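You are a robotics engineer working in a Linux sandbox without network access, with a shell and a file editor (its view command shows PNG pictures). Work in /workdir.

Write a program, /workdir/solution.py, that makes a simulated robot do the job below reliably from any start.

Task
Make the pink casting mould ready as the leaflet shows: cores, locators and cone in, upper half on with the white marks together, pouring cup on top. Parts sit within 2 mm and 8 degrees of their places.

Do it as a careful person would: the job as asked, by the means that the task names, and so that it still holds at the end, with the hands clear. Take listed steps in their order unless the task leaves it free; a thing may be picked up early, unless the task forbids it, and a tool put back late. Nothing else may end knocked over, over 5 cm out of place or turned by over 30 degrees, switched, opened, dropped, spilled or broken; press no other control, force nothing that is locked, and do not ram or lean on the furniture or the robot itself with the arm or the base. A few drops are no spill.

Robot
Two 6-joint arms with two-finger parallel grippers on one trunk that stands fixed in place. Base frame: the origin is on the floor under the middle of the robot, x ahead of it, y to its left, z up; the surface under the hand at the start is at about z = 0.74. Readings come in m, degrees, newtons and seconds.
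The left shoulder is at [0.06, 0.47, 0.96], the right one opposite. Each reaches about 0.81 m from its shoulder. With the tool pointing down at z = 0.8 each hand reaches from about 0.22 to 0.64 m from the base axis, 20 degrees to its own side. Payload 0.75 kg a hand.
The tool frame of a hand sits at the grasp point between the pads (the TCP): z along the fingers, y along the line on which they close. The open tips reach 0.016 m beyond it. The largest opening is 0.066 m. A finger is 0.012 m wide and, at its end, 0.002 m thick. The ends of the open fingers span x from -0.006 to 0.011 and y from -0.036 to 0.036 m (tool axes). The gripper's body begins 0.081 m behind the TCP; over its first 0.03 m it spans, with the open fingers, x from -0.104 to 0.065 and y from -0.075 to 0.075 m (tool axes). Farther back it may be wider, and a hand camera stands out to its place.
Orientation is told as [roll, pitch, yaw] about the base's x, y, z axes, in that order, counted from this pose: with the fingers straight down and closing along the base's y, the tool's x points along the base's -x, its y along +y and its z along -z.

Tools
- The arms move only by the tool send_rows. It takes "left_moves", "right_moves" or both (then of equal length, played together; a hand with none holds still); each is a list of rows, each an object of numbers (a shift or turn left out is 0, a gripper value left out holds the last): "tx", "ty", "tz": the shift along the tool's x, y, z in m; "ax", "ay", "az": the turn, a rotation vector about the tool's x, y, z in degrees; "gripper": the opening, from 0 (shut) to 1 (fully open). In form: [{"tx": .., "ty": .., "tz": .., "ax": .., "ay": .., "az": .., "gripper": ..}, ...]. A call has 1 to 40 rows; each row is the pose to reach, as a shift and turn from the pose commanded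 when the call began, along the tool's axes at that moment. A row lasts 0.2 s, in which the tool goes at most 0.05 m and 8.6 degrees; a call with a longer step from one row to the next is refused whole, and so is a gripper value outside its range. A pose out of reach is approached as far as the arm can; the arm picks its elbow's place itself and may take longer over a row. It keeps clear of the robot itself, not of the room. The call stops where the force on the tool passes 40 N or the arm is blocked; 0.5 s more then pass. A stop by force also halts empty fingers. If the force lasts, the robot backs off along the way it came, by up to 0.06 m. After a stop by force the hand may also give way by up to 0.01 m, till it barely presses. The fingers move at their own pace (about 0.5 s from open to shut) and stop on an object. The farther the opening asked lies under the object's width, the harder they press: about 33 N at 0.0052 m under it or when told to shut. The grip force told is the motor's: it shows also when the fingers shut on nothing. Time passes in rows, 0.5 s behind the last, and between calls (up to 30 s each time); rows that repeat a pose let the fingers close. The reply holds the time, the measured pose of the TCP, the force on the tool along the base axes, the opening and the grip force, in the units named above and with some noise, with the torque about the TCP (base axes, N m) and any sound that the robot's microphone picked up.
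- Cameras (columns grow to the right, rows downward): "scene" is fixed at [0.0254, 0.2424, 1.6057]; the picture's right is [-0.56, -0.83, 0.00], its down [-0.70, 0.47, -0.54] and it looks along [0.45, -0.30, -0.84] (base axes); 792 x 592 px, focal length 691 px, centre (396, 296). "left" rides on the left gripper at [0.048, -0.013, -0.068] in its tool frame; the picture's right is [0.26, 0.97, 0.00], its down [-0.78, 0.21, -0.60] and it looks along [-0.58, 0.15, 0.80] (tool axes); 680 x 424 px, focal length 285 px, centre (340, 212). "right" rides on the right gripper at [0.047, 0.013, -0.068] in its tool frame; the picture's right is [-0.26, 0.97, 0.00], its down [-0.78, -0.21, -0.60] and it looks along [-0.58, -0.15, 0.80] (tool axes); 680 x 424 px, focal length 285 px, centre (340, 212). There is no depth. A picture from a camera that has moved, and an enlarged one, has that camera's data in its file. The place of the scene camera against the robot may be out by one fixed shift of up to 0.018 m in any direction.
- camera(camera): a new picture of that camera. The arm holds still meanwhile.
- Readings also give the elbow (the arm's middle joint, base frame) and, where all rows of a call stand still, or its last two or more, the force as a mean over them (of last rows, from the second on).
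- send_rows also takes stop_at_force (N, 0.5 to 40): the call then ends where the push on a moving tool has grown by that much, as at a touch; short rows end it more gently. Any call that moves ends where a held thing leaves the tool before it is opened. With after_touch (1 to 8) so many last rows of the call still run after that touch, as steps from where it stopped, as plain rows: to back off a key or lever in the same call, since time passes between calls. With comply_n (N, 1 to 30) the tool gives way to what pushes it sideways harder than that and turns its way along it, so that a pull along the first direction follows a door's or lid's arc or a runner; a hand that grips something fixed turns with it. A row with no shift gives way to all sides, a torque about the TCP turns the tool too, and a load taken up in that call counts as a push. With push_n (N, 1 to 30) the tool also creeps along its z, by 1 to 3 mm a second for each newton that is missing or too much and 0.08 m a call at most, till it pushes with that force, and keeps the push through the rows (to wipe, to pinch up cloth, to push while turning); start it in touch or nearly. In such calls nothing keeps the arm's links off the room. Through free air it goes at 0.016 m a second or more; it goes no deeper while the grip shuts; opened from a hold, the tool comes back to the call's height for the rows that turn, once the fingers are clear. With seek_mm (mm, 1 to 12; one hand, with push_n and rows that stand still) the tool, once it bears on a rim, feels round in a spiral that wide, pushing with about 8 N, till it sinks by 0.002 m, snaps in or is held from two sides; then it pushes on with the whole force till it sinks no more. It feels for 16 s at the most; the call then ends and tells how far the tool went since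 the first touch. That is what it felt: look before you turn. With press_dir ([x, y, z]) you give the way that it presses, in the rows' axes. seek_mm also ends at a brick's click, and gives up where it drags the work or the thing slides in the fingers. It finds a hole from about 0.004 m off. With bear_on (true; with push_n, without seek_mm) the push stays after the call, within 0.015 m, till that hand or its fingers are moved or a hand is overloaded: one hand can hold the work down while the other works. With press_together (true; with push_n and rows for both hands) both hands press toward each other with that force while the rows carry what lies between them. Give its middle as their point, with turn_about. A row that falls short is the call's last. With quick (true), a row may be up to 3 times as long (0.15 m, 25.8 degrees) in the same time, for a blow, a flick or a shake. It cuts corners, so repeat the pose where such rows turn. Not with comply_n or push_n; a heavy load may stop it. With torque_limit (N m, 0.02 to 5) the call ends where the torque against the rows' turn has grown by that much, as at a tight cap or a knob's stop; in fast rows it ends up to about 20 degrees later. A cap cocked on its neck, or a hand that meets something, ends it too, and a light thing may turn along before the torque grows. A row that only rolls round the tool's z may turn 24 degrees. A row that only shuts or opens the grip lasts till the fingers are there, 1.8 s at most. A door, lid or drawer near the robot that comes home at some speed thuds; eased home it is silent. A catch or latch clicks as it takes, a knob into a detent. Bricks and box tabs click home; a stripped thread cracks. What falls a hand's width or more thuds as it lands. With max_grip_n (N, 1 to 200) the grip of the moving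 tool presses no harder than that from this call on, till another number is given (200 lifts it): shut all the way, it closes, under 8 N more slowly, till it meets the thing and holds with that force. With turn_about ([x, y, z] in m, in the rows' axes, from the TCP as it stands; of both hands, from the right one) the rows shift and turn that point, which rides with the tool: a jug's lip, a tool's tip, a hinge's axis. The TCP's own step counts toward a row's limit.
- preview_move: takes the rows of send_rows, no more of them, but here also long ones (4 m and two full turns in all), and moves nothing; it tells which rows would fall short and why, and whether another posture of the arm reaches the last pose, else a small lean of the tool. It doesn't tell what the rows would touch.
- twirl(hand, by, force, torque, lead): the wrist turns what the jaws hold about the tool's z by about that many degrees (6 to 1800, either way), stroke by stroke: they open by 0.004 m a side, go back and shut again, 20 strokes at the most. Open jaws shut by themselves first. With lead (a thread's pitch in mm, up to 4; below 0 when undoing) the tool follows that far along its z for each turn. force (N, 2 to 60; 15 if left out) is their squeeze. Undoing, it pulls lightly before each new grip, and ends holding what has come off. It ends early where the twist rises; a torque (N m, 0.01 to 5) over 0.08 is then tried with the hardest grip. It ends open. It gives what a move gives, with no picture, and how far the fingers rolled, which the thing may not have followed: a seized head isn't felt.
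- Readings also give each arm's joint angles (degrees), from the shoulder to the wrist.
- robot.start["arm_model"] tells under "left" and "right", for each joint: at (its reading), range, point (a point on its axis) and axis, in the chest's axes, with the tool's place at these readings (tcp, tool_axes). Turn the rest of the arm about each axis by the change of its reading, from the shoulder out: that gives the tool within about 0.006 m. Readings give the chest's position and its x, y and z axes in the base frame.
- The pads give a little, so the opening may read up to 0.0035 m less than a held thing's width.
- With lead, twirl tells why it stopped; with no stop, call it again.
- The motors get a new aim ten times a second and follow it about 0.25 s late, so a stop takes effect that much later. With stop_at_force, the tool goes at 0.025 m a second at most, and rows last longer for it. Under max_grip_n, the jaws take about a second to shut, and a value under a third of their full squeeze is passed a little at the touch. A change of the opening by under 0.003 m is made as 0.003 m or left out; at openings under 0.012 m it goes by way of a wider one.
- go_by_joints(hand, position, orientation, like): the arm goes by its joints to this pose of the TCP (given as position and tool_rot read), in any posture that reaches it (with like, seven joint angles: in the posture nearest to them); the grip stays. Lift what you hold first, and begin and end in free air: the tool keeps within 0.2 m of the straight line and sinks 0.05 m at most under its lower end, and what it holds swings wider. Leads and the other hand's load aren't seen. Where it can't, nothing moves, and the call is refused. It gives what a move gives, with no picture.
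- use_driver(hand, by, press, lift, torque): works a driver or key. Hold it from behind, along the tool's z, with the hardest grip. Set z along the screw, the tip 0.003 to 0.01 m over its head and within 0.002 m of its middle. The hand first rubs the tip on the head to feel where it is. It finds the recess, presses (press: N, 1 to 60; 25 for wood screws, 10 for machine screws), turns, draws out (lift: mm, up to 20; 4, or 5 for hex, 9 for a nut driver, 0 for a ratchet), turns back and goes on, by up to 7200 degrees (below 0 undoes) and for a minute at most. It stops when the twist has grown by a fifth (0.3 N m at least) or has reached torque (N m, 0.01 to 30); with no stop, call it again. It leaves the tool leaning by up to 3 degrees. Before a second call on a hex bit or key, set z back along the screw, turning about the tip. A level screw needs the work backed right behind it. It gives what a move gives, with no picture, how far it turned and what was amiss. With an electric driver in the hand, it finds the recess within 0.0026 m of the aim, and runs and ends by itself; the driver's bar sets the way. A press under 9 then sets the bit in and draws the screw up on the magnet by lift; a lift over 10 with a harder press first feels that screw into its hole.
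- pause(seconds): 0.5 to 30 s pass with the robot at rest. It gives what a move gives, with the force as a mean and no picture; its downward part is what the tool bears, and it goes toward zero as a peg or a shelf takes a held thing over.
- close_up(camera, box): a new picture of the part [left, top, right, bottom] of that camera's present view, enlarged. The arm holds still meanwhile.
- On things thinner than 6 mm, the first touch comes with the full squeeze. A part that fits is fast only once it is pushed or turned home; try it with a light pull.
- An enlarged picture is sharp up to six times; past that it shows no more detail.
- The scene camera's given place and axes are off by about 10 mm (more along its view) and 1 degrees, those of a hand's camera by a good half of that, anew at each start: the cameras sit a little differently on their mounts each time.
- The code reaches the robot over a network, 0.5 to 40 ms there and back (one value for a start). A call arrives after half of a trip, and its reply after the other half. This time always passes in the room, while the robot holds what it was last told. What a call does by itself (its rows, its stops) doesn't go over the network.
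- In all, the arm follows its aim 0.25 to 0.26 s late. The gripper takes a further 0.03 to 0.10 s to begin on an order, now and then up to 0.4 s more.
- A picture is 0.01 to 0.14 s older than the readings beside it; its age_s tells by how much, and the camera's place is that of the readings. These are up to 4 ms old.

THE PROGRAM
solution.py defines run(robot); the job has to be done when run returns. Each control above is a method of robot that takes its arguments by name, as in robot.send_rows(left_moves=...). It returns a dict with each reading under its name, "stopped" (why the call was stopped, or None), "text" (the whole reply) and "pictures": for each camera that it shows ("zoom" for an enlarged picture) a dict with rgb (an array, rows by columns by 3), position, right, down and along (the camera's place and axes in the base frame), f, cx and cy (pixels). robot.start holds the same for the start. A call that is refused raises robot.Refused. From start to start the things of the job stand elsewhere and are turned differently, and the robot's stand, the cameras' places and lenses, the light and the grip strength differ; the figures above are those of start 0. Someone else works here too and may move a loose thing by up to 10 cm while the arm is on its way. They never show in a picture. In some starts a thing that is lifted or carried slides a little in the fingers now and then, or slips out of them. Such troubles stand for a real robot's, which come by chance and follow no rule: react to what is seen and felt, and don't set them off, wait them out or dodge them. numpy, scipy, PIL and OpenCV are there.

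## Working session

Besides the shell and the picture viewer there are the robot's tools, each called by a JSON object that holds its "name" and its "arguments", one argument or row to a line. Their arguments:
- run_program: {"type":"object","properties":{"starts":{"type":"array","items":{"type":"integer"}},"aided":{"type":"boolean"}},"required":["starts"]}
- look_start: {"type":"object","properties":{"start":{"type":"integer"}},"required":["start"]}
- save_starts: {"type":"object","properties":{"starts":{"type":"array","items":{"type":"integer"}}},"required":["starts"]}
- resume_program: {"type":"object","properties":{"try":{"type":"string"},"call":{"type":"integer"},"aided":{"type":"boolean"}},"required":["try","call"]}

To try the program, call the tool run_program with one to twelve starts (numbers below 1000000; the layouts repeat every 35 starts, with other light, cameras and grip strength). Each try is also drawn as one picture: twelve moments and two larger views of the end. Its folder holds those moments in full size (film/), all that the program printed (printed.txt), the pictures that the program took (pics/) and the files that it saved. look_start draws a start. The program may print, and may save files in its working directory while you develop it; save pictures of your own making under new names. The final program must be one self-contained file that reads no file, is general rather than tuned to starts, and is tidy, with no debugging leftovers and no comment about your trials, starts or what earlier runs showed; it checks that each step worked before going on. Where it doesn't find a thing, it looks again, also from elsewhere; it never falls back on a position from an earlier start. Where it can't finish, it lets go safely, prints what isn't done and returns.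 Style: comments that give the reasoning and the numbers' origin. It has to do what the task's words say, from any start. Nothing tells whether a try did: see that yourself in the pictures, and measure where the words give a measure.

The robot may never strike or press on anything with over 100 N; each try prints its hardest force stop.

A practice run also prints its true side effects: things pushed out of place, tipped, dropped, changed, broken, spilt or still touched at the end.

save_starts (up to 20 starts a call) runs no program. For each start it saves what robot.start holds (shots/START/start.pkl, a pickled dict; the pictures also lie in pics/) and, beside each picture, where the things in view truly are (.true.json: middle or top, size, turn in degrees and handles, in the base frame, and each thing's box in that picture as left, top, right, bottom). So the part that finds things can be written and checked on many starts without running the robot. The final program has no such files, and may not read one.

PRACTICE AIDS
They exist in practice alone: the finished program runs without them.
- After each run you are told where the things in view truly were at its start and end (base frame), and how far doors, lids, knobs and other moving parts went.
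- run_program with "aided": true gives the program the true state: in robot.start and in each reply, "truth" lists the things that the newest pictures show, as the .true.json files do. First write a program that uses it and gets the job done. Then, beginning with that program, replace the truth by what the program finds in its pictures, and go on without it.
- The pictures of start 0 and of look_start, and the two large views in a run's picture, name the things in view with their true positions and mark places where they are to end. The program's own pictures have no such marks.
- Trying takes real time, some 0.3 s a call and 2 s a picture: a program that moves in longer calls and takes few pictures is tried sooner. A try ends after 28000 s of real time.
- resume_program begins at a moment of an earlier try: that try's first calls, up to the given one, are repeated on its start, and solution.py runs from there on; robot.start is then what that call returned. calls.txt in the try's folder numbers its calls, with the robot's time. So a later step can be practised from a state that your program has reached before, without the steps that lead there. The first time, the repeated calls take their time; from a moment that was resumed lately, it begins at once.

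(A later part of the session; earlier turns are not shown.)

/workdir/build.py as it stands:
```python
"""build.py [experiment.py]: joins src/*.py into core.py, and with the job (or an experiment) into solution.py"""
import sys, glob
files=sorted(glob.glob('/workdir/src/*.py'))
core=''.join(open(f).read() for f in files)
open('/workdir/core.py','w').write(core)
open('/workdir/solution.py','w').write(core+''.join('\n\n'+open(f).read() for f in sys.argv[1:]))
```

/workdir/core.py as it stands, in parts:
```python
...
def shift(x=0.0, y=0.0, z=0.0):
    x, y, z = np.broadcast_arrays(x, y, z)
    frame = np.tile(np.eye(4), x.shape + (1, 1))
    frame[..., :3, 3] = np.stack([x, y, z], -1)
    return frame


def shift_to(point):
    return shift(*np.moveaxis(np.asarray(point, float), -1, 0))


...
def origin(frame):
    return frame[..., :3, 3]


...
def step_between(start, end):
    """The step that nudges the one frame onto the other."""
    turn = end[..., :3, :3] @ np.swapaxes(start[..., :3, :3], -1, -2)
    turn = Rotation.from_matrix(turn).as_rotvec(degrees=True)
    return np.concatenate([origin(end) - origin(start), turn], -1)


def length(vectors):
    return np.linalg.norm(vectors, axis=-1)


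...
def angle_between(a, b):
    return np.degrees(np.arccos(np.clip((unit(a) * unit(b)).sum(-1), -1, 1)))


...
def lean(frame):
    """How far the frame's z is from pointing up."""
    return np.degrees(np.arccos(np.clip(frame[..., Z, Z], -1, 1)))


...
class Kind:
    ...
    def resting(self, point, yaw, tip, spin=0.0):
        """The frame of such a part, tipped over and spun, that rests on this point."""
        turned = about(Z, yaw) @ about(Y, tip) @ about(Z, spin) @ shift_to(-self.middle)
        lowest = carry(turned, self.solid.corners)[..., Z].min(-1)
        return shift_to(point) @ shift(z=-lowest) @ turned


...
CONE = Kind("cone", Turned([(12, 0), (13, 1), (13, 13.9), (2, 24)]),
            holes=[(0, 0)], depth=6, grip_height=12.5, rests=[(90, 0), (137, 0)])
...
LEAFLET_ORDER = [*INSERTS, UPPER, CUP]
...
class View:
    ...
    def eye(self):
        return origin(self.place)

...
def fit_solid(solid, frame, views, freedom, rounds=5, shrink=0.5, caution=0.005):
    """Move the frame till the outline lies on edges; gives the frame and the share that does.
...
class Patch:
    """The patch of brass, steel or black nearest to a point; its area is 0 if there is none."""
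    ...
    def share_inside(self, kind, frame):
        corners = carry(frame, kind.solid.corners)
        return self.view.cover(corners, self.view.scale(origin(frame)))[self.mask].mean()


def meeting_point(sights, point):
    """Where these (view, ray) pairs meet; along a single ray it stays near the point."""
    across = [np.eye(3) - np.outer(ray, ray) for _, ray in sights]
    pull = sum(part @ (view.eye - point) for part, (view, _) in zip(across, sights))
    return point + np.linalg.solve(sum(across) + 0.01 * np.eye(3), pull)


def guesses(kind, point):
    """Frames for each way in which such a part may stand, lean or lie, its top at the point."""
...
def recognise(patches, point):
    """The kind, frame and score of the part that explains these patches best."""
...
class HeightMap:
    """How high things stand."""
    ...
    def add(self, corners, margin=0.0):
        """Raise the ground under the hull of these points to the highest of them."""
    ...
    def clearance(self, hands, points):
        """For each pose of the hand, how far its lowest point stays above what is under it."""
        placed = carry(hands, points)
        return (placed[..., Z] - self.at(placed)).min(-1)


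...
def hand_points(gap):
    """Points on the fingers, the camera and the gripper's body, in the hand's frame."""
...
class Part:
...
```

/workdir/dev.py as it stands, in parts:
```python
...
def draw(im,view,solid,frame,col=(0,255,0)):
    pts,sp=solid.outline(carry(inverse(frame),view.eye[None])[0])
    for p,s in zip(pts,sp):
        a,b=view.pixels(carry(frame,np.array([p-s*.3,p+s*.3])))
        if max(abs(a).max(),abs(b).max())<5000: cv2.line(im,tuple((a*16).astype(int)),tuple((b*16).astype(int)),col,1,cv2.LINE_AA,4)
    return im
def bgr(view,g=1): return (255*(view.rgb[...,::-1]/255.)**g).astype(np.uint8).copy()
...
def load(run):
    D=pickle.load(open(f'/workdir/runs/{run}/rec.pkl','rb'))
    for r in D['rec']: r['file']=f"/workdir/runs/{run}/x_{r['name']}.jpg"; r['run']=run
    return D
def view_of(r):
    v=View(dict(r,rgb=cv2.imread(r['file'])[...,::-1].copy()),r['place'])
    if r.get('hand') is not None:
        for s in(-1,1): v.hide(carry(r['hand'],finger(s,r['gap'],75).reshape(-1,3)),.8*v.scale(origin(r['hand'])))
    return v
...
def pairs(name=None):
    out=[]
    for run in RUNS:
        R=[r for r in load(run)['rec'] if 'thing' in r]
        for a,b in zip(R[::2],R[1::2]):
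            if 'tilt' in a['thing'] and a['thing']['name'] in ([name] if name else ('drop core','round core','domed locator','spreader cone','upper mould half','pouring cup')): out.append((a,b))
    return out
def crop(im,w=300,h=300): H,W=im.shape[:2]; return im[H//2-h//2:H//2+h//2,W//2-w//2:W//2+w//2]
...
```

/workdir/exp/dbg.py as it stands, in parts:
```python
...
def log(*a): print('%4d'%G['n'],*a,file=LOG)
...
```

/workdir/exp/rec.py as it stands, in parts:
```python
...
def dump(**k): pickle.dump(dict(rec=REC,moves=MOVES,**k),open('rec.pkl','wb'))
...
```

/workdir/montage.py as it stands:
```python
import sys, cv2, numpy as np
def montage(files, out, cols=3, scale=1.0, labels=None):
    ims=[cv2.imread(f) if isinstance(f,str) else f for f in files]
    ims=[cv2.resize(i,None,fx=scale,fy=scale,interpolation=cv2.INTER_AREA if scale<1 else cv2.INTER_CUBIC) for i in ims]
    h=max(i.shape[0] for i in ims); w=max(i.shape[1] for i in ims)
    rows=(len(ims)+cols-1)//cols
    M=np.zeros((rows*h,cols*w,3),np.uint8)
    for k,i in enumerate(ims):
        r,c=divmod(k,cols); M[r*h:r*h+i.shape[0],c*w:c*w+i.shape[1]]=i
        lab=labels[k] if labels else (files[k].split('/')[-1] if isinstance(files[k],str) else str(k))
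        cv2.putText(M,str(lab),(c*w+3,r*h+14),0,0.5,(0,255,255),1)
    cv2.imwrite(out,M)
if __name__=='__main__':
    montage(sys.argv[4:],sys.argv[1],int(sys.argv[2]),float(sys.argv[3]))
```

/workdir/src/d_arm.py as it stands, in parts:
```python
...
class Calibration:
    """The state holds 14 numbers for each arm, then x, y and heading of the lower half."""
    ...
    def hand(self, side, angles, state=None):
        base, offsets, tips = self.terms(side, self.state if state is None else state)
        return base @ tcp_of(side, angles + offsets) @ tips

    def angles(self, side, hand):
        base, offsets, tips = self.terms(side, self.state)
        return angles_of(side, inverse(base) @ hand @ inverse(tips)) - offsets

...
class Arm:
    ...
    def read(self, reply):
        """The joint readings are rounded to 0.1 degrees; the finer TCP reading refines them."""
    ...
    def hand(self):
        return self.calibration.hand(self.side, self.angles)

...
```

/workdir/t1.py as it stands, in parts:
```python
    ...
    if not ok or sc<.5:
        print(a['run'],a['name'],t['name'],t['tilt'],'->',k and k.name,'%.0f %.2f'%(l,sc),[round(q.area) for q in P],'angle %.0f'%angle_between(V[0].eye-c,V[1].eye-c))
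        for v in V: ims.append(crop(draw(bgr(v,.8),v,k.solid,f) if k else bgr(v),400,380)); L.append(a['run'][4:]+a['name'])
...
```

```bash
cd /workdir && grep -v TEXT runs/021_start58/log.txt | grep -E "recognise|LOSE|confirm.*False|PICK" | awk '$1<=345' | cut -c1-130; cat > exp/tr58.py <<'E'
from dev import *
D=load('021_start58'); st,fixed,bare,board,loose=pickle.load(open('runs/021_start58/scene.pkl','rb'))
K={k.name:k for k in LEAFLET_ORDER}
cal=Calibration(); cal.state=st
g=HeightMap(fixed)
for n,f in loose:
    if n=='pouring cup': cup=Part(K[n],f); g.add(cup.corners,2); print(cup.middle)
for m in D['moves']:
    if m['n']==338: M=m
a,b=M['before'],M['goal']; print(a,b)
pts=hand_points(13)
strays = np.r_[np.eye(3), -np.eye(3)] * [5, 5, 0]
P=np.concatenate([pts+s for s in strays])
step=step_between(cal.hand('left',a),cal.hand('left',b))
count = int(max(length(step[:3]) / 8, abs(b-a).max() / 2)) + 2
H=cal.hand('left',np.linspace(a,b,count)); room=g.clearance(H,P)
lifts = (np.minimum(18, np.linspace(room[0], room[-1], count)) - room).clip(0)
apart = abs(np.arange(count) - np.arange(count)[:, None]); L=(lifts - 8 * (apart - 1).clip(0)).max(1).clip(0)
for h,r,l in zip(H,room,L): print(origin(h).round(),'d %.0f room %.0f lift %.0f'%(length((origin(h)-cup.middle)[:2]),r,l),cal.angles('left',shift(z=l)@h))
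E
./py exp/tr58.py
```

```text
  77   recognise drop core [292. -57. 763.] lean 0 0.76 TRUE [1.8 0.8 0.3] t0
  84   recognise drop core [332.  59. 763.] lean 1 0.74 TRUE [2.  0.6 0.4] t0
  88   recognise locator [409.  75. 762.] lean 1 0.88 TRUE [ 0.1 -0.2  0.3] t0
  92   recognise drop core [408. 110. 762.] lean 1 0.69 TRUE [-1.6 -2.1  0.5] t0
  96   recognise locator [493. 144. 762.] lean 1 0.92 TRUE [-0.1  0.1  0.4] t0
 101   recognise pouring cup [480. 205. 775.] lean 0 0.70 TRUE [0.7 0.3 0.1] t0
 106   recognise round core [429. 225. 763.] lean 0 0.78 TRUE [-0.3 -0.3  0.1] t0
 111   recognise drop core [393. 218. 763.] lean 0 0.71 TRUE [-2.5  0.2  0.3] t0
 116   recognise round core [473.  76. 763.] lean 1 0.73 TRUE [ 0.4  0.4 -0.1] t0
 121   recognise cone [527.  81. 764.] lean 1 0.85 TRUE [ 0.5 -0.1 -0.2] t0
 126   recognise round core [552. 232. 747.] lean 88 0.63 TRUE [0.3 0.5 0.1] t90
 131   recognise round core [436.  60. 763.] lean 0 0.82 TRUE [ 0.1 -0.3  0.1] t0
 136   recognise locator [294. 109. 762.] lean 1 0.88 TRUE [-0.4 -0.   0.3] t0
 136 PICK cone [527.  81. 764.] lean 0 left tilt 20 camup roll 0 width 25.9 
 158 PICK drop core [292. -57. 763.] lean 0 right tilt 0 camdown roll -0 width 12.7 
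 183 PICK drop core [332.  59. 763.] lean 0 right tilt 10 camup roll 0 width 12.7 
 206 PICK drop core [408. 110. 763.] lean 0 left tilt 20 camup roll 0 width 12.7 
 227 PICK drop core [393. 218. 763.] lean 0 left tilt 25 camup roll 0 width 12.7 
 252 PICK round core [436.  60. 763.] lean 0 left tilt 5 camup roll 0 width 14.0 
 274 PICK round core [473.  76. 763.] lean 0 left tilt 10 camup roll 0 width 14.0 
 297 PICK round core [429. 225. 763.] lean 0 left tilt 25 camup roll -0 width 14.0 
 329 PICK round core [552. 232. 747.] lean 90 left tilt 0 camdown roll 0 width 14.0 
 344 PICK round core [360.  90. 759.] lean 90 right tilt 45 camdown roll 0 width 14.0 
[480.08 205.47 775.01]
[-25.11  50.05 -27.12  -2.01  66.31 -27.3 ] [-50.78  37.71  -4.87  -3.55  56.04 -81.8 ]
[546. 233. 773.] d 72 room -117 lift 0 [-25.11  50.05 -27.12  -2.01  66.31 -27.3 ]
[541. 226. 774.] d 65 room 22 lift 0 [-25.93  49.65 -26.4   -2.06  65.98 -29.06]
[536. 220. 774.] d 58 room 22 lift 0 [-26.76  49.25 -25.69  -2.11  65.64 -30.82]
[531. 213. 774.] d 52 room 22 lift 0 [-27.59  48.85 -24.97  -2.16  65.31 -32.58]
[526. 207. 775.] d 46 room 23 lift 0 [-28.42  48.45 -24.25  -2.21  64.98 -34.34]
[520. 201. 775.] d 41 room -18 lift 0 [-29.25  48.06 -23.53  -2.26  64.65 -36.09]
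[515. 195. 775.] d 36 room -23 lift 0 [-30.08  47.66 -22.81  -2.31  64.32 -37.85]
[509. 189. 776.] d 34 room -22 lift 0 [-30.9   47.26 -22.1   -2.36  63.99 -39.61]
[504. 183. 776.] d 32 room -22 lift 0 [-31.73  46.86 -21.38  -2.41  63.66 -41.37]
[498. 178. 776.] d 33 room -22 lift 0 [-32.56  46.46 -20.66  -2.46  63.33 -43.13]
[492. 172. 777.] d 35 room -22 lift 0 [-33.39  46.07 -19.94  -2.51  62.99 -44.88]
[486. 167. 777.] d 39 room -21 lift 0 [-34.22  45.67 -19.23  -2.56  62.66 -46.64]
[480. 162. 777.] d 44 room -16 lift 0 [-35.04  45.27 -18.51  -2.61  62.33 -48.4 ]
[474. 157. 777.] d 49 room -5 lift 0 [-35.87  44.87 -17.79  -2.66  62.   -50.16]
[468. 151. 778.] d 55 room 3 lift 0 [-36.7   44.47 -17.07  -2.71  61.67 -51.92]
[462. 147. 778.] d 62 room 26 lift 0 [-37.53  44.08 -16.35  -2.76  61.34 -53.67]
[456. 142. 778.] d 68 room 26 lift 0 [-38.36  43.68 -15.64  -2.81  61.01 -55.43]
[449. 137. 779.] d 75 room 26 lift 0 [-39.19  43.28 -14.92  -2.86  60.68 -57.19]
[443. 133. 779.] d 82 room 27 lift 0 [-40.01  42.88 -14.2   -2.91  60.34 -58.95]
[436. 128. 779.] d 89 room 27 lift 0 [-40.84  42.48 -13.48  -2.96  60.01 -60.71]
[430. 124. 779.] d 96 room 27 lift 0 [-41.67  42.08 -12.77  -3.01  59.68 -62.46]
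[423. 120. 780.] d 103 room 27 lift 0 [-42.5   41.69 -12.05  -3.06  59.35 -64.22]
[417. 116. 780.] d 110 room 28 lift 0 [-43.33  41.29 -11.33  -3.11  59.02 -65.98]
[410. 112. 780.] d 117 room 28 lift 0 [-44.16  40.89 -10.61  -3.15  58.69 -67.74]
[403. 108. 780.] d 124 room 28 lift 0 [-44.98  40.49  -9.89  -3.2   58.36 -69.5 ]
[396. 105. 780.] d 131 room 28 lift 0 [-45.81  40.09  -9.18  -3.25  58.03 -71.25]
[390. 101. 781.] d 138 room 29 lift 0 [-46.64  39.7   -8.46  -3.3   57.69 -73.01]
[383.  98. 781.] d 145 room 29 lift 0 [-47.47  39.3   -7.74  -3.35  57.36 -74.77]
[376.  95. 781.] d 152 room 29 lift 0 [-48.3   38.9   -7.02  -3.4   57.03 -76.53]
[369.  92. 781.] d 159 room 29 lift 0 [-49.12  38.5   -6.31  -3.45  56.7  -78.29]
[362.  89. 782.] d 166 room 29 lift 0 [-49.95  38.1   -5.59  -3.5   56.37 -80.04]
[355.  86. 782.] d 173 room 30 lift 0 [-50.78  37.71  -4.87  -3.55  56.04 -81.8 ]
```

```bash
cd /workdir && grep -n "travel(" src/*.py; cat > exp/mkpairs.py <<'E'
"""collect the examine pairs of the runs, with truth"""
from dev import *
import re,sys
KN={'drop core':'drop core','round core':'round core','domed locator':'locator','spreader cone':'cone','pouring cup':'pouring cup'}
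out=[]
for d in sorted(sum([glob.glob('runs/%s_*'%a) for a in sys.argv[1:]],[])):
    run=os.path.basename(d)
    if not os.path.exists(d+'/rec.pkl'): continue
    R=load(run)['rec']; L=open(d+'/log.txt').read().split('\n'); ex=None
    off=np.zeros(3)
    for l in L:
        m=re.match(r' *(\d+) examine \[(.*)\]',l)
        if m: ex=(int(m[1]),np.array(m[2].split(),float))
        m=re.match(r' *(\d+) +recognise (.*)',l)
        if m and ex:
            n=int(m[1]); V=[r for r in R if ex[0]<r['name']<=n]
            if len(V)!=2: continue
            T=[dict(kind=KN[t['name']],c=np.array(t['centre'])*1000,tilt=t['tilt']) for r in V for t in r['truth'] if t['name'] in KN]
            lo=[t for r in R if r['name']>=38 for t in r['truth'] if t['name']=='lower mould half' and (globals().__setitem__('rr',r) or 1)][:0]
            for r in R:
                t=[t for t in r['truth'] if t['name']=='lower mould half']
                if r['name']>=36 and t: off=origin(r['mould'])-np.array(t[0]['centre'])*1000-[0,0,10]; break
            for t in T: t['c']=t['c']+off
            out.append(dict(run=run,n=n,point=ex[1],V=[{k:v for k,v in r.items() if k not in('truth','fits')} for r in V],T=T,old=m[2]))
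pickle.dump(out,open('exp/pairs.pkl','wb')); print(len(out))
from collections import Counter
c=Counter()
for p in out:
    t=min(p['T'],key=lambda t:length(t['c']-p['point']),default=None)
    c[(t['kind'],int(round(t['tilt']/10))*10) if t and length(t['c']-p['point'])<45 else None]+=1
print(sorted(c.items(),key=str))
E
./py exp/mkpairs.py 015 016 017 018 019 020 021
```

```text
src/e_space.py:201:def travel(arm, hand, ground, gap=None, held=None, margin=18.0):
src/g_scene.py:134:        travel(arm, beside, self.high_ground(), WIDEST_GAP)
src/g_scene.py:162:            travel(arm, hands[costs.argmin()], ground, WIDEST_GAP)
src/h_job.py:93:        travel(arm, shift(z=rise) @ hand, ground, WIDEST_GAP)
src/h_job.py:166:        travel(self.arm, self.hand_for(goal, height), self.scene.ground(), held=self.held)
1217
[(('cone', 0), 50), (('cone', 140), 25), (('cone', 180), 8), (('cone', 20), 1), (('cone', 30), 11), (('cone', 40), 6), (('drop core', 0), 241), (('drop core', 10), 5), (('drop core', 170), 3), (('drop core', 180), 1), (('drop core', 20), 1), (('drop core', 90), 92), (('locator', 0), 208), (('locator', 10), 5), (('locator', 20), 1), (('locator', 30), 2), (('locator', 40), 1), (('locator', 90), 22), (('pouring cup', 0), 81), (('pouring cup', 70), 5), (('pouring cup', 90), 45), (('round core', 0), 275), (('round core', 10), 1), (('round core', 90), 17), (None, 110)]
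```

```bash
cd /workdir && ./py - <<'E'
from dev import *
P=pickle.load(open('exp/pairs.pkl','rb'))
for p in P:
    t=min(p['T'],key=lambda t:length(t['c']-p['point']),default=None)
    if t and length(t['c']-p['point'])<45 and (t['kind']=='cone' and t['tilt']>5 or t['kind']=='pouring cup' and 5<t['tilt']<85 or t['kind']=='locator' and 5<t['tilt']<85): print(p['run'],p['n'],p['old'])
E
```

```text
015_start16 115 pouring cup [658. 146. 758.] lean 67 0.49 TRUE [-1.5  1.2  1.9] t67
017_start0 130 cone [611.  30. 750.] lean 137 0.78 TRUE [ 0.2 -1.3 -0.1] t137
017_start0 155 cone [370. 180. 762.] lean 137 0.71 TRUE [ 1.8 -0.2 -0.2] t137
017_start1 566 locator [ 378. -107.  779.] lean 14 0.50 TRUE [ 0.7 -0.9 -0.5] t16
017_start11 572 locator [ 531. -101.  777.] lean 23 0.59 TRUE [ 1.7 -2.  -0.1] t10
017_start16 114 pouring cup [658. 146. 757.] lean 67 0.41 TRUE [-1.6  1.5  2.6] t67
017_start20 107 cone [613. 137. 752.] lean 137 0.52 TRUE [-1.1  1.9 -1.8] t137
017_start20 112 pouring cup [626. 223. 761.] lean 68 0.62 TRUE [-1.9  2.8 -2.1] t68
017_start6 96 cone [277. 149. 757.] lean 33 0.75 TRUE [0.7 0.4 0.3] t33
017_start9 79 cone [ 324. -119.  757.] lean 32 0.70 TRUE [0.2 0.2 0.5] t33
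018_start10 83 cone [557. 102. 750.] lean 137 0.72 TRUE [ 0.7 -0.4  0.4] t137
018_start10 163 cone [331. 161. 762.] lean 3 0.45 TRUE [4.2 0.8 0.1] t138
018_start10 170 cone [335. 161. 762.] lean 137 0.62 TRUE [0.3 1.1 0.1] t138
018_start13 75 cone [ 540. -106.  757.] lean 37 0.75 TRUE [ 0.8  0.2 -0.2] t36
018_start14 84 cone [326.  -3. 757.] lean 33 0.60 TRUE [ 0.  -0.9 -0.2] t33
018_start15 124 cone [557. -11. 751.] lean 137 0.80 TRUE [-0.3  1.6 -0.6] t137
018_start15 181 cone [ 320. -131.  762.] lean 138 0.74 TRUE [-0.2  0.1  0.4] t137
018_start17 132 cone [592. 107. 755.] lean 34 0.55 TRUE [ 1.9 -1.1  2.2] t34
018_start22 76 cone [294. -36. 750.] lean 137 0.77 TRUE [ 0.4  0.7 -0.2] t137
018_start24 128 cone [594.  22. 757.] lean 37 0.55 TRUE [-1.7  1.5 -0.2] t38
018_start24 154 cone [593.  18. 758.] lean 38 0.59 TRUE [-1.4  2.  -0.5] t38
018_start25 82 cone [277.  47. 757.] lean 33 0.51 TRUE [1.1 0.6 0.4] t34
018_start26 131 cone [562. -59. 750.] lean 138 0.78 TRUE [ 0.3  0.  -0.3] t137
018_start27 126 cone [540. 110. 756.] lean 34 0.61 TRUE [ 1.7 -1.4  0.8] t33
018_start27 184 cone [405. -20. 781.] lean 22 0.85 TRUE [ 0.1 -0.2  0.5] t22
018_start27 611 locator [480. -50. 779.] lean 32 0.56 TRUE [ 0.7  0.5 -1.1] t36
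019_start15 125 cone [558. -11. 751.] lean 137 0.78 TRUE [-0.7  1.3 -0.7] t137
019_start15 160 cone [ 318. -131.  762.] lean 138 0.68 TRUE [0.5 0.3 0.2] t137
019_start15 644 locator [477. -51. 777.] lean 13 0.60 TRUE [-0.2 -0.5  0.1] t12
019_start15 684 locator [477. -51. 777.] lean 8 0.60 TRUE [-0.4 -0.3  0.4] t13
019_start17 131 cone [592. 108. 755.] lean 34 0.61 TRUE [ 2.1 -1.2  1.9] t34
019_start2 78 cone [547.  58. 758.] lean 35 0.69 TRUE [-0.4  0.8 -0.6] t35
019_start30 604 locator [474. -44. 778.] lean 24 0.66 TRUE [ 0.4  0.5 -0.2] t26
019_start34 74 cone [567. -91. 751.] lean 137 0.67 TRUE [-1.4 -1.7 -1. ] t137
019_start34 576 locator [481. -45. 780.] lean 23 0.57 TRUE [ 0.7 -1.3 -3.3] t13
020_start35 128 cone [611.  30. 749.] lean 138 0.57 TRUE [-0.7 -0.6  0.9] t137
020_start35 168 cone [370. 180. 761.] lean 137 0.66 TRUE [ 0.6 -0.1  0.6] t137
020_start36 655 locator [484. -10. 778.] lean 9 0.44 TRUE [-4.1  1.1 -1.1] t14
020_start37 121 cone [548.  58. 757.] lean 34 0.58 TRUE [-0.8  0.6 -0. ] t35
020_start40 133 cone [559.  -6. 764.] lean 6 0.19 TRUE [  1.5  -1.6 -14.5] t137
020_start40 190 cone [561.  -7. 750.] lean 137 0.52 TRUE [-0.2 -1.   0.2] t137
020_start40 210 cone [ 320. -129.  762.] lean 137 0.76 TRUE [-0.7  0.  -0.2] t137
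020_start41 94 cone [276. 149. 757.] lean 33 0.78 TRUE [0.1 0.6 0.4] t33
020_start44 77 cone [ 325. -119.  757.] lean 33 0.69 TRUE [-0.1  0.1  0.2] t33
020_start45 83 cone [556. 102. 749.] lean 138 0.71 TRUE [0.9 0.  0.7] t137
020_start46 539 locator [ 529. -101.  778.] lean 31 0.64 TRUE [ 0.1  0.4 -0.2] t29
021_start48 75 cone [ 540. -106.  757.] lean 37 0.72 TRUE [0.9 0.5 0. ] t36
021_start49 81 cone [328.  -3. 757.] lean 33 0.72 TRUE [-0.7 -1.5  0.2] t33
021_start50 128 cone [558. -11. 750.] lean 137 0.75 TRUE [-0.8  1.7 -0.2] t137
021_start50 164 cone [ 319. -121.  765.] lean 24 0.42 TRUE [ 1.7 -4.  -2.7] t138
021_start50 182 cone [ 323. -126.  773.] lean 0 0.83 TRUE [ 0.3  0.2 -9.1] t180
021_start50 297 cone [ 324. -127.  773.] lean 1 0.65 TRUE [ 0.1  1.2 -9.1] t180
021_start50 413 cone [ 322. -126.  773.] lean 0 0.84 TRUE [ 1.6  3.3 -8.7] t180
021_start50 487 cone [ 323. -128.  772.] lean 6 0.64 TRUE [ 1.   3.3 -8.5] t180
021_start50 565 cone [ 322. -128.  773.] lean 0 0.82 TRUE [-0.2  3.1 -8.6] t180
021_start50 673 cone [ 322. -128.  774.] lean 5 0.54 TRUE [  2.    3.8 -10.2] t180
021_start50 745 cone [ 321. -129.  774.] lean 0 0.80 TRUE [ 2.4  4.  -9.6] t180
021_start50 813 cone [ 322. -121.  763.] lean 138 0.85 TRUE [ 1.9  4.2 -0.6] t138
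021_start51 111 pouring cup [658. 146. 757.] lean 67 0.38 TRUE [-1.8 -0.1  2.5] t67
021_start52 116 cone [592. 107. 755.] lean 34 0.62 TRUE [ 1.8 -1.1  2.1] t34
021_start55 105 pouring cup [625. 222. 761.] lean 68 0.63 TRUE [-1.8  3.  -1.5] t68
021_start55 110 cone [612. 136. 752.] lean 142 0.58 TRUE [-0.5  2.4 -1.7] t137
021_start57 79 cone [299. -33. 757.] lean 44 0.54 TRUE [-4.7 -2.  -6.6] t137
021_start57 214 cone [ 373. -179.  773.] lean 1 0.80 TRUE [-0.8 -0.  -9.3] t180
021_start57 616 cone [450. -74. 776.] lean 137 0.72 TRUE [-0.7 -0.6 -0.1] t137
```

```bash
cd /workdir && python build.py && cat > exp/rp.py <<'E'
from dev import *
import core
P=pickle.load(open('exp/pairs.pkl','rb'))
KIND={k.name:k for k in LEAFLET_ORDER}
def get(run,n): return next(p for p in P if p['run']==run and p['n']==n)
def truth(p):
    t=min(p['T'],key=lambda t:length(t['c']-p['point']),default=None)
    return t if t and length(t['c']-p['point'])<45 else None
def patches_of(p):
    point=p['point']; Q=[]
    for r in p['V']:
        q=core.Patch(view_of(r),point)
        if not q.area: return None,None
        Q.append(q); point=meeting_point([s.sight for s in Q],point)
    return Q,point
def pic(q,fits):
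    im=bgr(q.view,.8); c,_=cv2.findContours(q.mask.astype(np.uint8),cv2.RETR_LIST,cv2.CHAIN_APPROX_NONE); cv2.drawContours(im,c,-1,(255,0,0),1)
    for (k,f),col in zip(fits,[(0,255,0),(0,0,255)]): draw(im,q.view,k.solid,f,col)
    return im
E
cat > exp/c137.py <<'E'
from exp.rp import *
ims=[];lab=[]
for run,n in [('018_start10',163),('020_start40',133),('021_start50',164),('021_start57',79),('021_start50',182),('021_start57',214)]:
    p=get(run,n); t=truth(p); Q,pt=patches_of(p); V=[q.view for q in Q]
    t0=time.time(); k,f,s=recognise(Q,pt); dt=time.time()-t0
    F=[]
    for yaw in np.arange(0,360,15.):
        g=CONE.resting(np.zeros(3),yaw,float(t['tilt']),0); g=shift_to(t['c']-Part(CONE,g).middle)@g
        F.append(fit_solid(CONE.solid,g,V,np.diag([1,1,1,5,5,5.]),6,.6))
    g,s2=max(F,key=lambda x:x[1]); sh=[q.share_inside(CONE,g) for q in Q]
    G=min(guesses(CONE,meeting_point([q.sight for q in Q],pt)),key=lambda x:angle_between(x[:3,2],g[:3,2]))
    print(run,n,k.name,'%.0f %.2f'%(lean(f),s),'true fit %.0f %.2f'%(lean(g),s2),np.round(sh,2),'guess off',Part(CONE,G).middle-Part(CONE,g).middle,'%.1fs'%dt,[round(q.area) for q in Q])
    for q in Q: ims.append(crop(pic(q,[(CONE,g),(k,f)]),420,360)); lab.append(f'{run} {n}')
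montage(ims,'v/m.png',4,1,lab)
E
./py exp/c137.py
```

```text
018_start10 163 cone 2 0.42 true fit 138 0.71 [1. 1.] guess off [ -2.29  -0.41 -11.74] 0.5s [467, 396]
020_start40 133 cone 6 0.19 true fit 137 0.75 [0.3 1. ] guess off [-1.13  2.08 18.99] 1.2s [1959, 414]
021_start50 164 cone 36 0.37 true fit 137 0.77 [1. 1.] guess off [  1.53  -0.02 -11.85] 0.5s [596, 292]
021_start57 79 cone 137 0.71 true fit 137 0.71 [1. 1.] guess off [  1.64  -2.04 -10.86] 0.6s [301, 458]
021_start50 182 cone 7 0.56 true fit 180 0.79 [1. 1.] guess off [ 0.01 -1.21 -1.03] 0.4s [496, 481]
021_start57 214 cone 0 0.80 true fit 180 0.81 [1. 1.] guess off [ 2.22  1.89 -0.96] 0.4s [466, 459]
```

View /workdir/v/m.png

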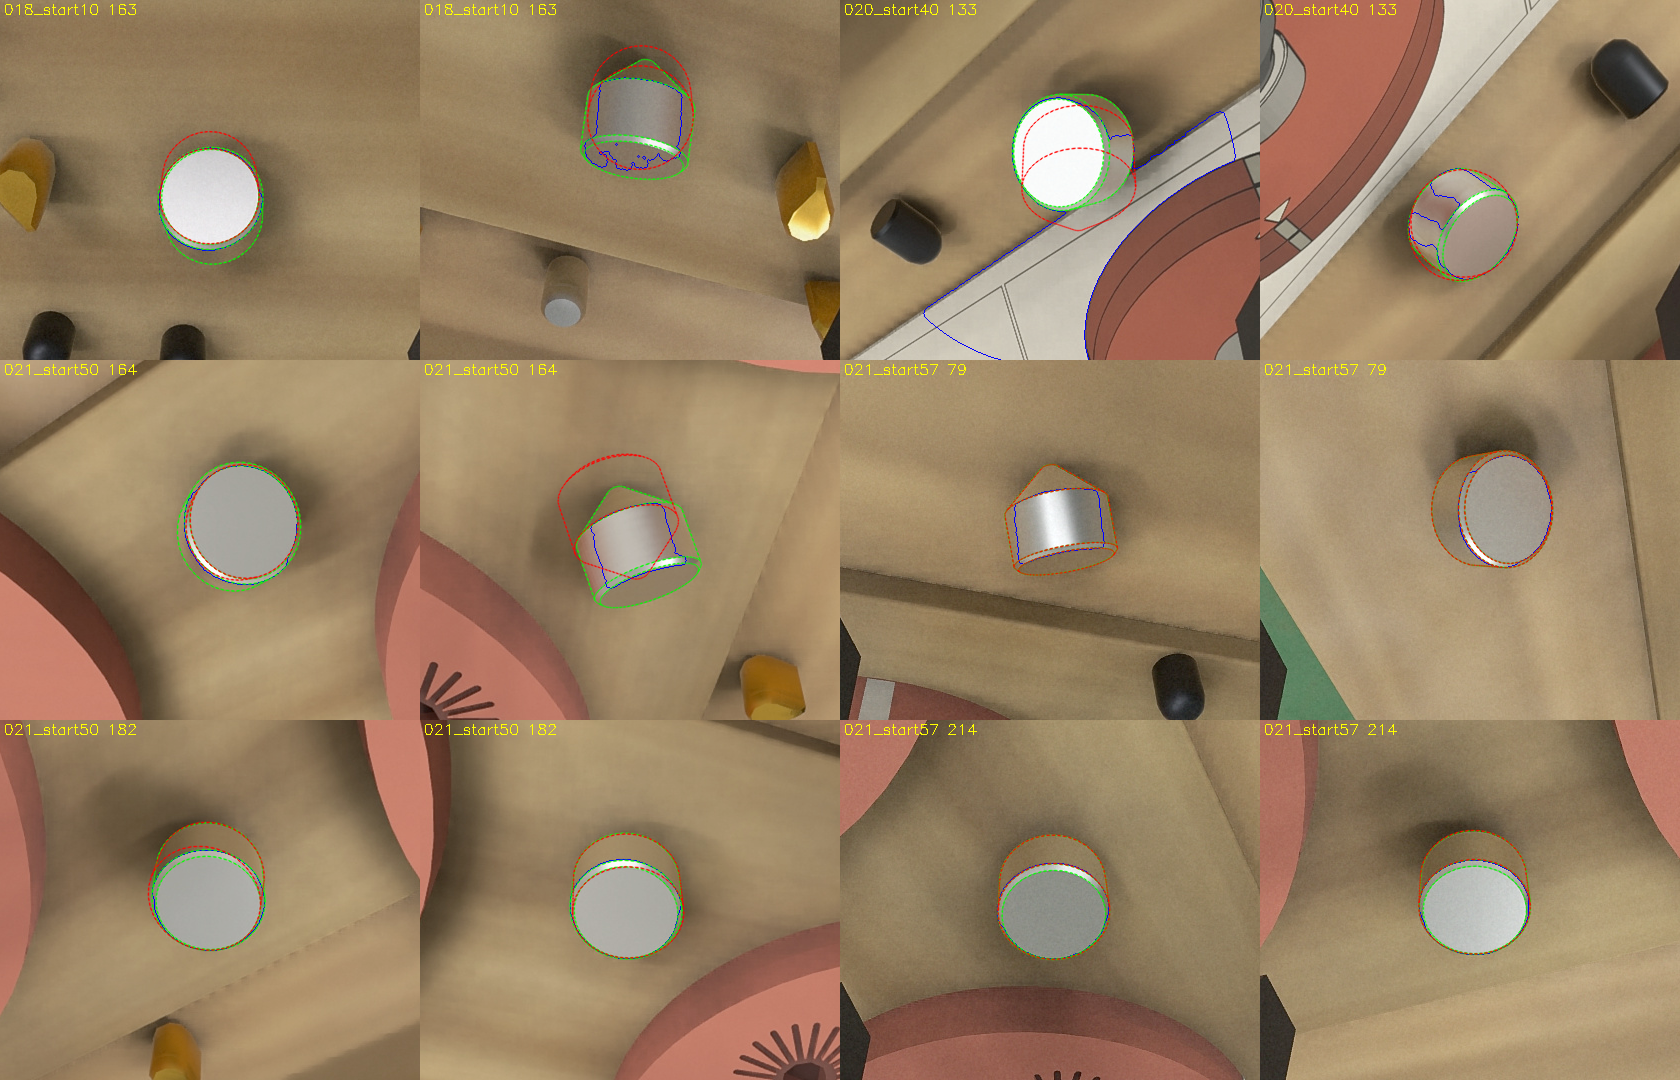

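```bash
cd /workdir && grep -v TEXT runs/021_start57/log.txt | grep -vE "learn|swing|carried|restate" | awk '($1>=135 && $1<=275) || ($1>=596 && $1<=690)' | cut -c1-165
```

```text
 141   recognise drop core [583. -44. 751.] lean 1 0.56 TRUE [-2.1 -1.8 -0.1] t0
 141 examine [568. -82. 762.]
 145   recognise drop core [568. -83. 763.] lean 2 0.60 TRUE [-2.3 -1.3 -0.1] t0
 145 missing {}
 145 PICK cone [299. -33. 757.] lean 44 right tilt 19 camdown roll 0 width 26.0 
 148   confirm cone 0.89 True [ 0.3  1.7 -0.8  1.4 -4.7 -8.1] TRUE [-4.7 -2.4 -6.5] t137
 153   settle [-1.6 -0.6 -1.2] -> [-0.5  0.2  1.   0.1  0.3 -0.1] 3
 155   gap 24.7
 156   held 0.79 0.75 0.81 [-0.3  0.1 -0.5 -1.2 -0.4 -0.6] gap 24.7 TRUE [-5.3 -1.8 -6.9] t137
 156 INSERT cone [ 0.  0. -6.] tilt 25 camup
 160   held 0.93 0.91 0.94 [ 0.  -0.1 -0.   0.4 -2.6  0.2] gap 24.7 TRUE [-0.8 -0.6 -8.8] t176
 168   held 0.93 0.93 0.92 [ 0.  -0.   0.  -0.2 -0.3 -0.1] gap 24.7 TRUE [ 0.  -0.7 -8.5] t176
 168   down False [1.1 0.8 8.5] [ 1.   0.8  8.5 -0.1  0.1  0.2] [-2.9, -2.5, 9.6] TRUE [ 0.  -0.7 -8.5] t176
 170   held 0.90 0.90 0.91 [-0.   0.   0.   0.  -0.2  0. ] gap 24.7 TRUE [-0.5 -0.1 -9.4] t177
 175   held 0.93 0.94 0.96 [ 0.   0.1  0.  -0.4 -2.9 -0.2] gap 24.5 TRUE [-0.8 -0.6 -8.4] t175
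 175   down False [1.8 1.7 8.3] [ 1.2  1.5  8.3 -0.4  2.5  0.2] [-3.6, -3.4, 9.4] TRUE [-0.8 -0.6 -8.4] t175
 177   held 0.91 0.96 0.97 [ 0.2  0.1 -0.4 -0.8 -4.3 -0.5] gap 24.5 TRUE [-0.1  0.3 -9.1] t177
 183   held 0.88 0.89 0.89 [ 0.  -0.  -0.  -0.2 -1.1 -0.1] gap 24.5 TRUE [ 0.2 -1.1 -8.7] t178
 183   down False [2.  1.4 8.9] [ 1.7  1.4  8.9 -0.3  0.2  0.4] [-4.2, -4.0, 9.9] TRUE [ 0.2 -1.1 -8.7] t178
 185   held 0.92 0.92 0.92 [ 0.1  0.  -0.1 -0.3 -1.6 -0.3] gap 24.5 TRUE [ 0.2 -0.8 -9.4] t179
 193   held 0.89 0.89 0.89 [-0.  -0.   0.   0.  -0.2  0. ] gap 24.5 TRUE [ 0.3 -0.2 -8.7] t180
 193   down False [1.8 1.2 8.6] [ 1.7  1.3  8.6  1.   0.1 -0.7] [-1.9, -2.9, 8.6] TRUE [ 0.3 -0.2 -8.7] t180
 195   held 0.92 0.92 0.92 [ 0.   0.   0.  -0.2 -0.  -0.1] gap 24.5 TRUE [-0.3 -0.3 -9. ] t179
 202   held 0.89 0.80 0.77 [-0.  -0.  -0.  -0.   0.1 -0. ] gap 24.5 TRUE [ 0.2 -0.3 -8.6] t179
 202   down False [1.  1.1 8.6] [ 1.   1.2  8.6 -0.8 -0.6  0.9] [-2.8, -4.1, 8.7] TRUE [ 0.2 -0.3 -8.6] t179
 203 ASIDE cone
 204 SET DOWN cone [ 370. -180.  764.] lean 0 tilt 38
 209   at [ 3.4 -0.2  7.1  0.1 -0.7 -0.2]
 209 LOSE cone [ 373. -180.  771.] lean 1
 209 examine [ 373.3 -180.3  771.1]
 214   recognise cone [ 373. -179.  773.] lean 1 0.80 TRUE [-0.8 -0.  -9.3] t180
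 214 PICK cone [ 373. -179.  773.] lean 1 right tilt 1 camdown roll 0 width 26.0 
 217   confirm cone 0.87 True [-0.4 -0.   0.2  0.   0.   0. ] TRUE [-0.3  0.  -9.5] t180
 219   settle [-0.2  0.7  1.7] -> [-0.2  0.7  1.7 -0.  -0.1  0.1] 0
 221   gap 24.5
 222   held 0.67 0.67 0.51 [-0.6  0.1  0.6 -0.3  0.1 -0. ] gap 24.5 TRUE [-0.6  0.3 -8.4] t180
 222 INSERT cone [ 0.  0. -6.] tilt 0 camdown
 226   held 0.87 0.87 0.87 [ 0.8 -0.1 -0.   0.3 -0.7 -0. ] gap 24.5 TRUE [-0.1 -0.  -8.6] t179
 234   push [-0.5 -0.5  0.4 -0.2  0.2  0.1] dt 3
 237   seek [-1.6 -5.8 -5.8 -0.6  0.8 -0. ] dt 18
 240   held 0.52 0.76 0.76 [ -1.1  -0.6  -1.5   3.8 -19.8  -0.1] gap 24.5 TRUE [ 0.8  4.5 -5.1] t141
 240   down False [-1.6 -5.5  1.6] [  1.4  -1.    3.9  17.3 -10.    0.4] [0.8, 1.4, 6.3] TRUE [ 0.8  4.5 -5.1] t141
 242   held 0.68 0.79 0.77 [-1.1  0.1  2.1  0.1 -0.5  0.1] gap 24.5 TRUE [-0.3  1.7 -2.8] t157
 243 CANNOT PUT
 245   held 0.78 0.79 0.78 [-0.1  0.   0.2  0.  -0.3  0. ] gap 24.5 TRUE [-0.3  1.7 -4.4] t157
 245 INSERT cone [ 0.  0. -6.] tilt 21 camup
 250   held 0.76 0.81 0.82 [-0.  -0.   0.  -0.1 -0.8 -0. ] gap 24.5 TRUE [-2.2  0.  -4.4] t160
 257   held 0.53 0.54 0.60 [-0.9 -0.4  2.9  0.2  2.   0.1] gap 24.5 TRUE [-4.1  0.2  0.5] t151
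 257   down True [ 3.2 -0.5  1.2] [ 3.9 -0.4 -1.8  0.8 -2.3  0.3] [2.5, 1.8, 9.4] TRUE [-4.1  0.2  0.5] t151
 261   seated cone True 0.43 0.51 1.0 4.0 TRUE [ 0.3 -0.7 -1. ] t144
 261 PICK drop core [568. -83. 763.] lean 0 right tilt 20 camdown roll 0 width 12.7 
 263   confirm drop core 0.63 True [ 0.1  0.1 -0.1  0.  -0.   0.2] TRUE [-2.4 -1.4  0.1] t0
 267   settle [ 0.2  1.3 -1. ] -> [ 0.2  0.4 -0.7  0.7 -0.9 -0.9] 2
 269   gap 11.5
 270   held 0.63 0.62 0.61 [ 0.6  0.1 -0.8 -0.1  0.7  0.4] gap 11.5 TRUE [-1.7 -1.  -0.3] t2
 270 INSERT drop core [-36.8 -36.8 -10. ] tilt 22 camdown
 274   held 0.56 0.59 0.30 [-0.   0.  -0.1  0.  -0.1 -0.4] gap 11.5 TRUE [-0.8 -1.3 -0. ] t2
 596   held 0.83 0.83 0.85 [-0.2  0.   0.3  0.1  1.2 -0. ] gap 12.2 TRUE [-0.9 -1.1  0.7] t2
 603   held 0.88 0.90 0.89 [-0.6 -0.2  0.8  0.1 -2.3 -0. ] gap 12.2 TRUE [-0.7 -1.6  0.9] t3
 603   down True [-0.3 -0.2 -0.2] [ 0.2  0.9 -0.9  2.5 -0.1 -0.1] [-0.7, -1.0, 2.0] TRUE [-0.7 -1.6  0.9] t3
 607   seated locator True 0.97 1.00 0.4 1.5 TRUE [-0.4  0.3  0. ] t0
 607 inspect
 611   seated cone False 0.15 0.33 0.3 3.2 TRUE [-1.1  0.1 -2. ] t137
 611   seated drop core True 0.57 0.57 0.2 0.4 TRUE [1.6 0.9 0. ] t0
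 611   seated drop core True 0.39 0.40 0.5 0.6 TRUE [-1.9  1.8  0. ] t0
 611   seated drop core True 0.40 0.40 0.2 1.0 TRUE [-2.8 -1.8  0. ] t0
 611   seated drop core True 0.58 0.59 0.2 1.4 TRUE [ 0.8 -2.6  0. ] t0
 611   seated round core True 0.80 0.81 0.3 0.5 TRUE [-0.1 -0.8  0. ] t0
 611   seated round core True 0.75 0.76 0.2 0.5 TRUE [-0.2 -0.9  0. ] t0
 611   seated round core True 0.65 0.68 0.3 0.7 TRUE [-1.1 -0.   0. ] t0
 611   seated round core True 0.75 0.76 0.2 0.9 TRUE [-0.9 -0.9  0. ] t0
 611   seated locator True 0.95 0.97 0.3 0.8 TRUE [-0.8 -1.4  0. ] t0
 611   seated locator True 0.97 0.98 0.1 0.7 TRUE [-0.5  0.3  0. ] t0
 611   seated locator True 0.98 0.98 0.2 0.6 TRUE [-1.3 -0.3  0. ] t0
 611 examine [450.5 -74.3 778. ]
 616   recognise cone [450. -74. 776.] lean 137 0.72 TRUE [-0.7 -0.6 -0.1] t137
 616 inspected True 11
 616 PICK cone [450. -74. 776.] lean 137 right tilt 12 camdown roll 0 width 26.0 
 618   confirm cone 0.86 True [-0.3 -0.1  0.2 -0.  -0.  -1.3] TRUE [-0.4 -0.7 -0.3] t137
 623   settle [-1.1  0.9 -0.6] -> [-0.6  0.  -1.   0.2 -0.3  0.4] 3
 625   gap 24.5
 626   held 0.88 0.87 0.88 [ 0.4  0.1  0.3  0.2 -0.3 -0.3] gap 24.5 TRUE [-0.2 -0.2 -0.2] t137
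 628   held 0.87 0.87 0.87 [-0.1 -0.   0.2 -0.   0.1  0. ] gap 24.5 TRUE [ 0.2 -0.   0.2] t90
 628 SET DOWN cone [370. 100. 765.] lean 90 tilt 35
 633   at [-1.1  0.5 -0.  -0.   0.1  0.2]
 633 PICK cone [369. 101. 765.] lean 90 left tilt 50 camdown roll 0 width 26.0 
 638   confirm cone 0.85 True [ 4.8 -1.6  1.2  0.  -0.   0.1] TRUE [-5.1  1.9 -1.2] t90
 640   settle [ 0.7 -0.2  0.7] -> [ 0.7 -0.2  0.7  0.   0.  -0.3] 0
 642   gap 24.5
 643   held 0.83 0.79 0.81 [ 0.6 -0.  -0.8 -0.  -0.7 -0. ] gap 24.5 TRUE [-4.5  1.6 -1.7] t90
 643 INSERT cone [ 0.  0. -6.] tilt 41 camup
 648   held 0.93 0.94 0.93 [ 0.4 -0.   0.3  0.2  0.3  0.2] gap 24.5 TRUE [-0.3 -0.8  0.2] t1
 657   push [-0.2 -0.1 -0.9  0.1  0.3 -0.1] dt 3
 659 STOPPED send_rows stopped in row 4 (left hand): it sank and bears again, or is held from two sides; the commanded pose is now the measured one
 660   seek [-1.6  1.1 -4.4 -0.1 -0.2  0.5] dt 12
 661   held 0.91 0.91 0.92 [ 0.2 -0.  -0.7  0.1  1.5  0.1] gap 24.5 TRUE [-0.2 -1.3  0.3] t2
 661   down True [-0.8  0.8  0.4] [-0.8  0.8  1.  -0.7 -1.5  0.9] [-2.3, 3.0, 4.2] TRUE [-0.2 -1.3  0.3] t2
 665   seated cone True 1.00 1.00 0.2 2.9 TRUE [-1.3 -0.1  0. ] t0
 665 inspect
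 673   seated cone True 0.98 0.98 0.1 0.3 TRUE [-1.3 -0.1  0. ] t0
 673   seated drop core True 0.53 0.54 0.3 0.7 TRUE [1.3 1.8 0. ] t0
 673   seated drop core True 0.52 0.53 0.2 0.9 TRUE [-3.2  1.5  0. ] t0
 673   seated drop core True 0.34 0.35 0.2 1.0 TRUE [-3. -1.  0.] t0
 673   seated drop core True 0.49 0.50 0.3 1.0 TRUE [ 0.6 -1.8  0. ] t0
 673   seated round core True 0.78 0.79 0.3 0.7 TRUE [-0.3  0.1  0. ] t0
 673   seated round core True 0.78 0.79 0.2 0.7 TRUE [-0.5 -0.1  0. ] t0
 673   seated round core True 0.73 0.75 0.3 0.9 TRUE [-1.3  0.7  0. ] t0
 673   seated round core True 0.69 0.73 0.2 0.8 TRUE [-1.1 -0.1  0. ] t0
 673   seated locator True 0.92 0.93 0.1 0.8 TRUE [-1.1 -0.5  0. ] t0
 673   seated locator True 0.95 0.98 0.2 0.7 TRUE [-0.8 -0.1  0. ] t0
 673   seated locator True 0.97 0.97 0.2 0.7 TRUE [-1.4  0.4  0. ] t0
 673 inspected True 12
 673 PICK upper half [ 413. -308.  773.] lean 0 right tilt 25 camup roll 0 width 43.4 
 676   confirm upper half 0.79 True [ 1.3 -0.3  0.4  0.   0.   0. ] TRUE [-2.5  0.6 -0.4] t0
 681   settle [-0.3  1.5 -2.9] -> [ 0.3 -0.  -0.5 -0.2  0.1 -0.6] 3
 683   lift tq 8.5 [ 0.4 -0.6 56.4 -0.   0.4  0.1] 1
 683   gap 43.2
 684   held 0.72 0.75 0.75 [-0.3 -0.2 -0.2 -0.1  0.5 -0. ] gap 43.2 TRUE [-1.4  1.1 -0.9] t0
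 684 INSERT upper half [0. 0. 0.] tilt 25 camup
 689   held 0.75 0.76 0.76 [ 0.4  0.4  0.3  0.3 -0.3  0.2] gap 43.2 TRUE [-0.5  0.5  0.3] t1
```

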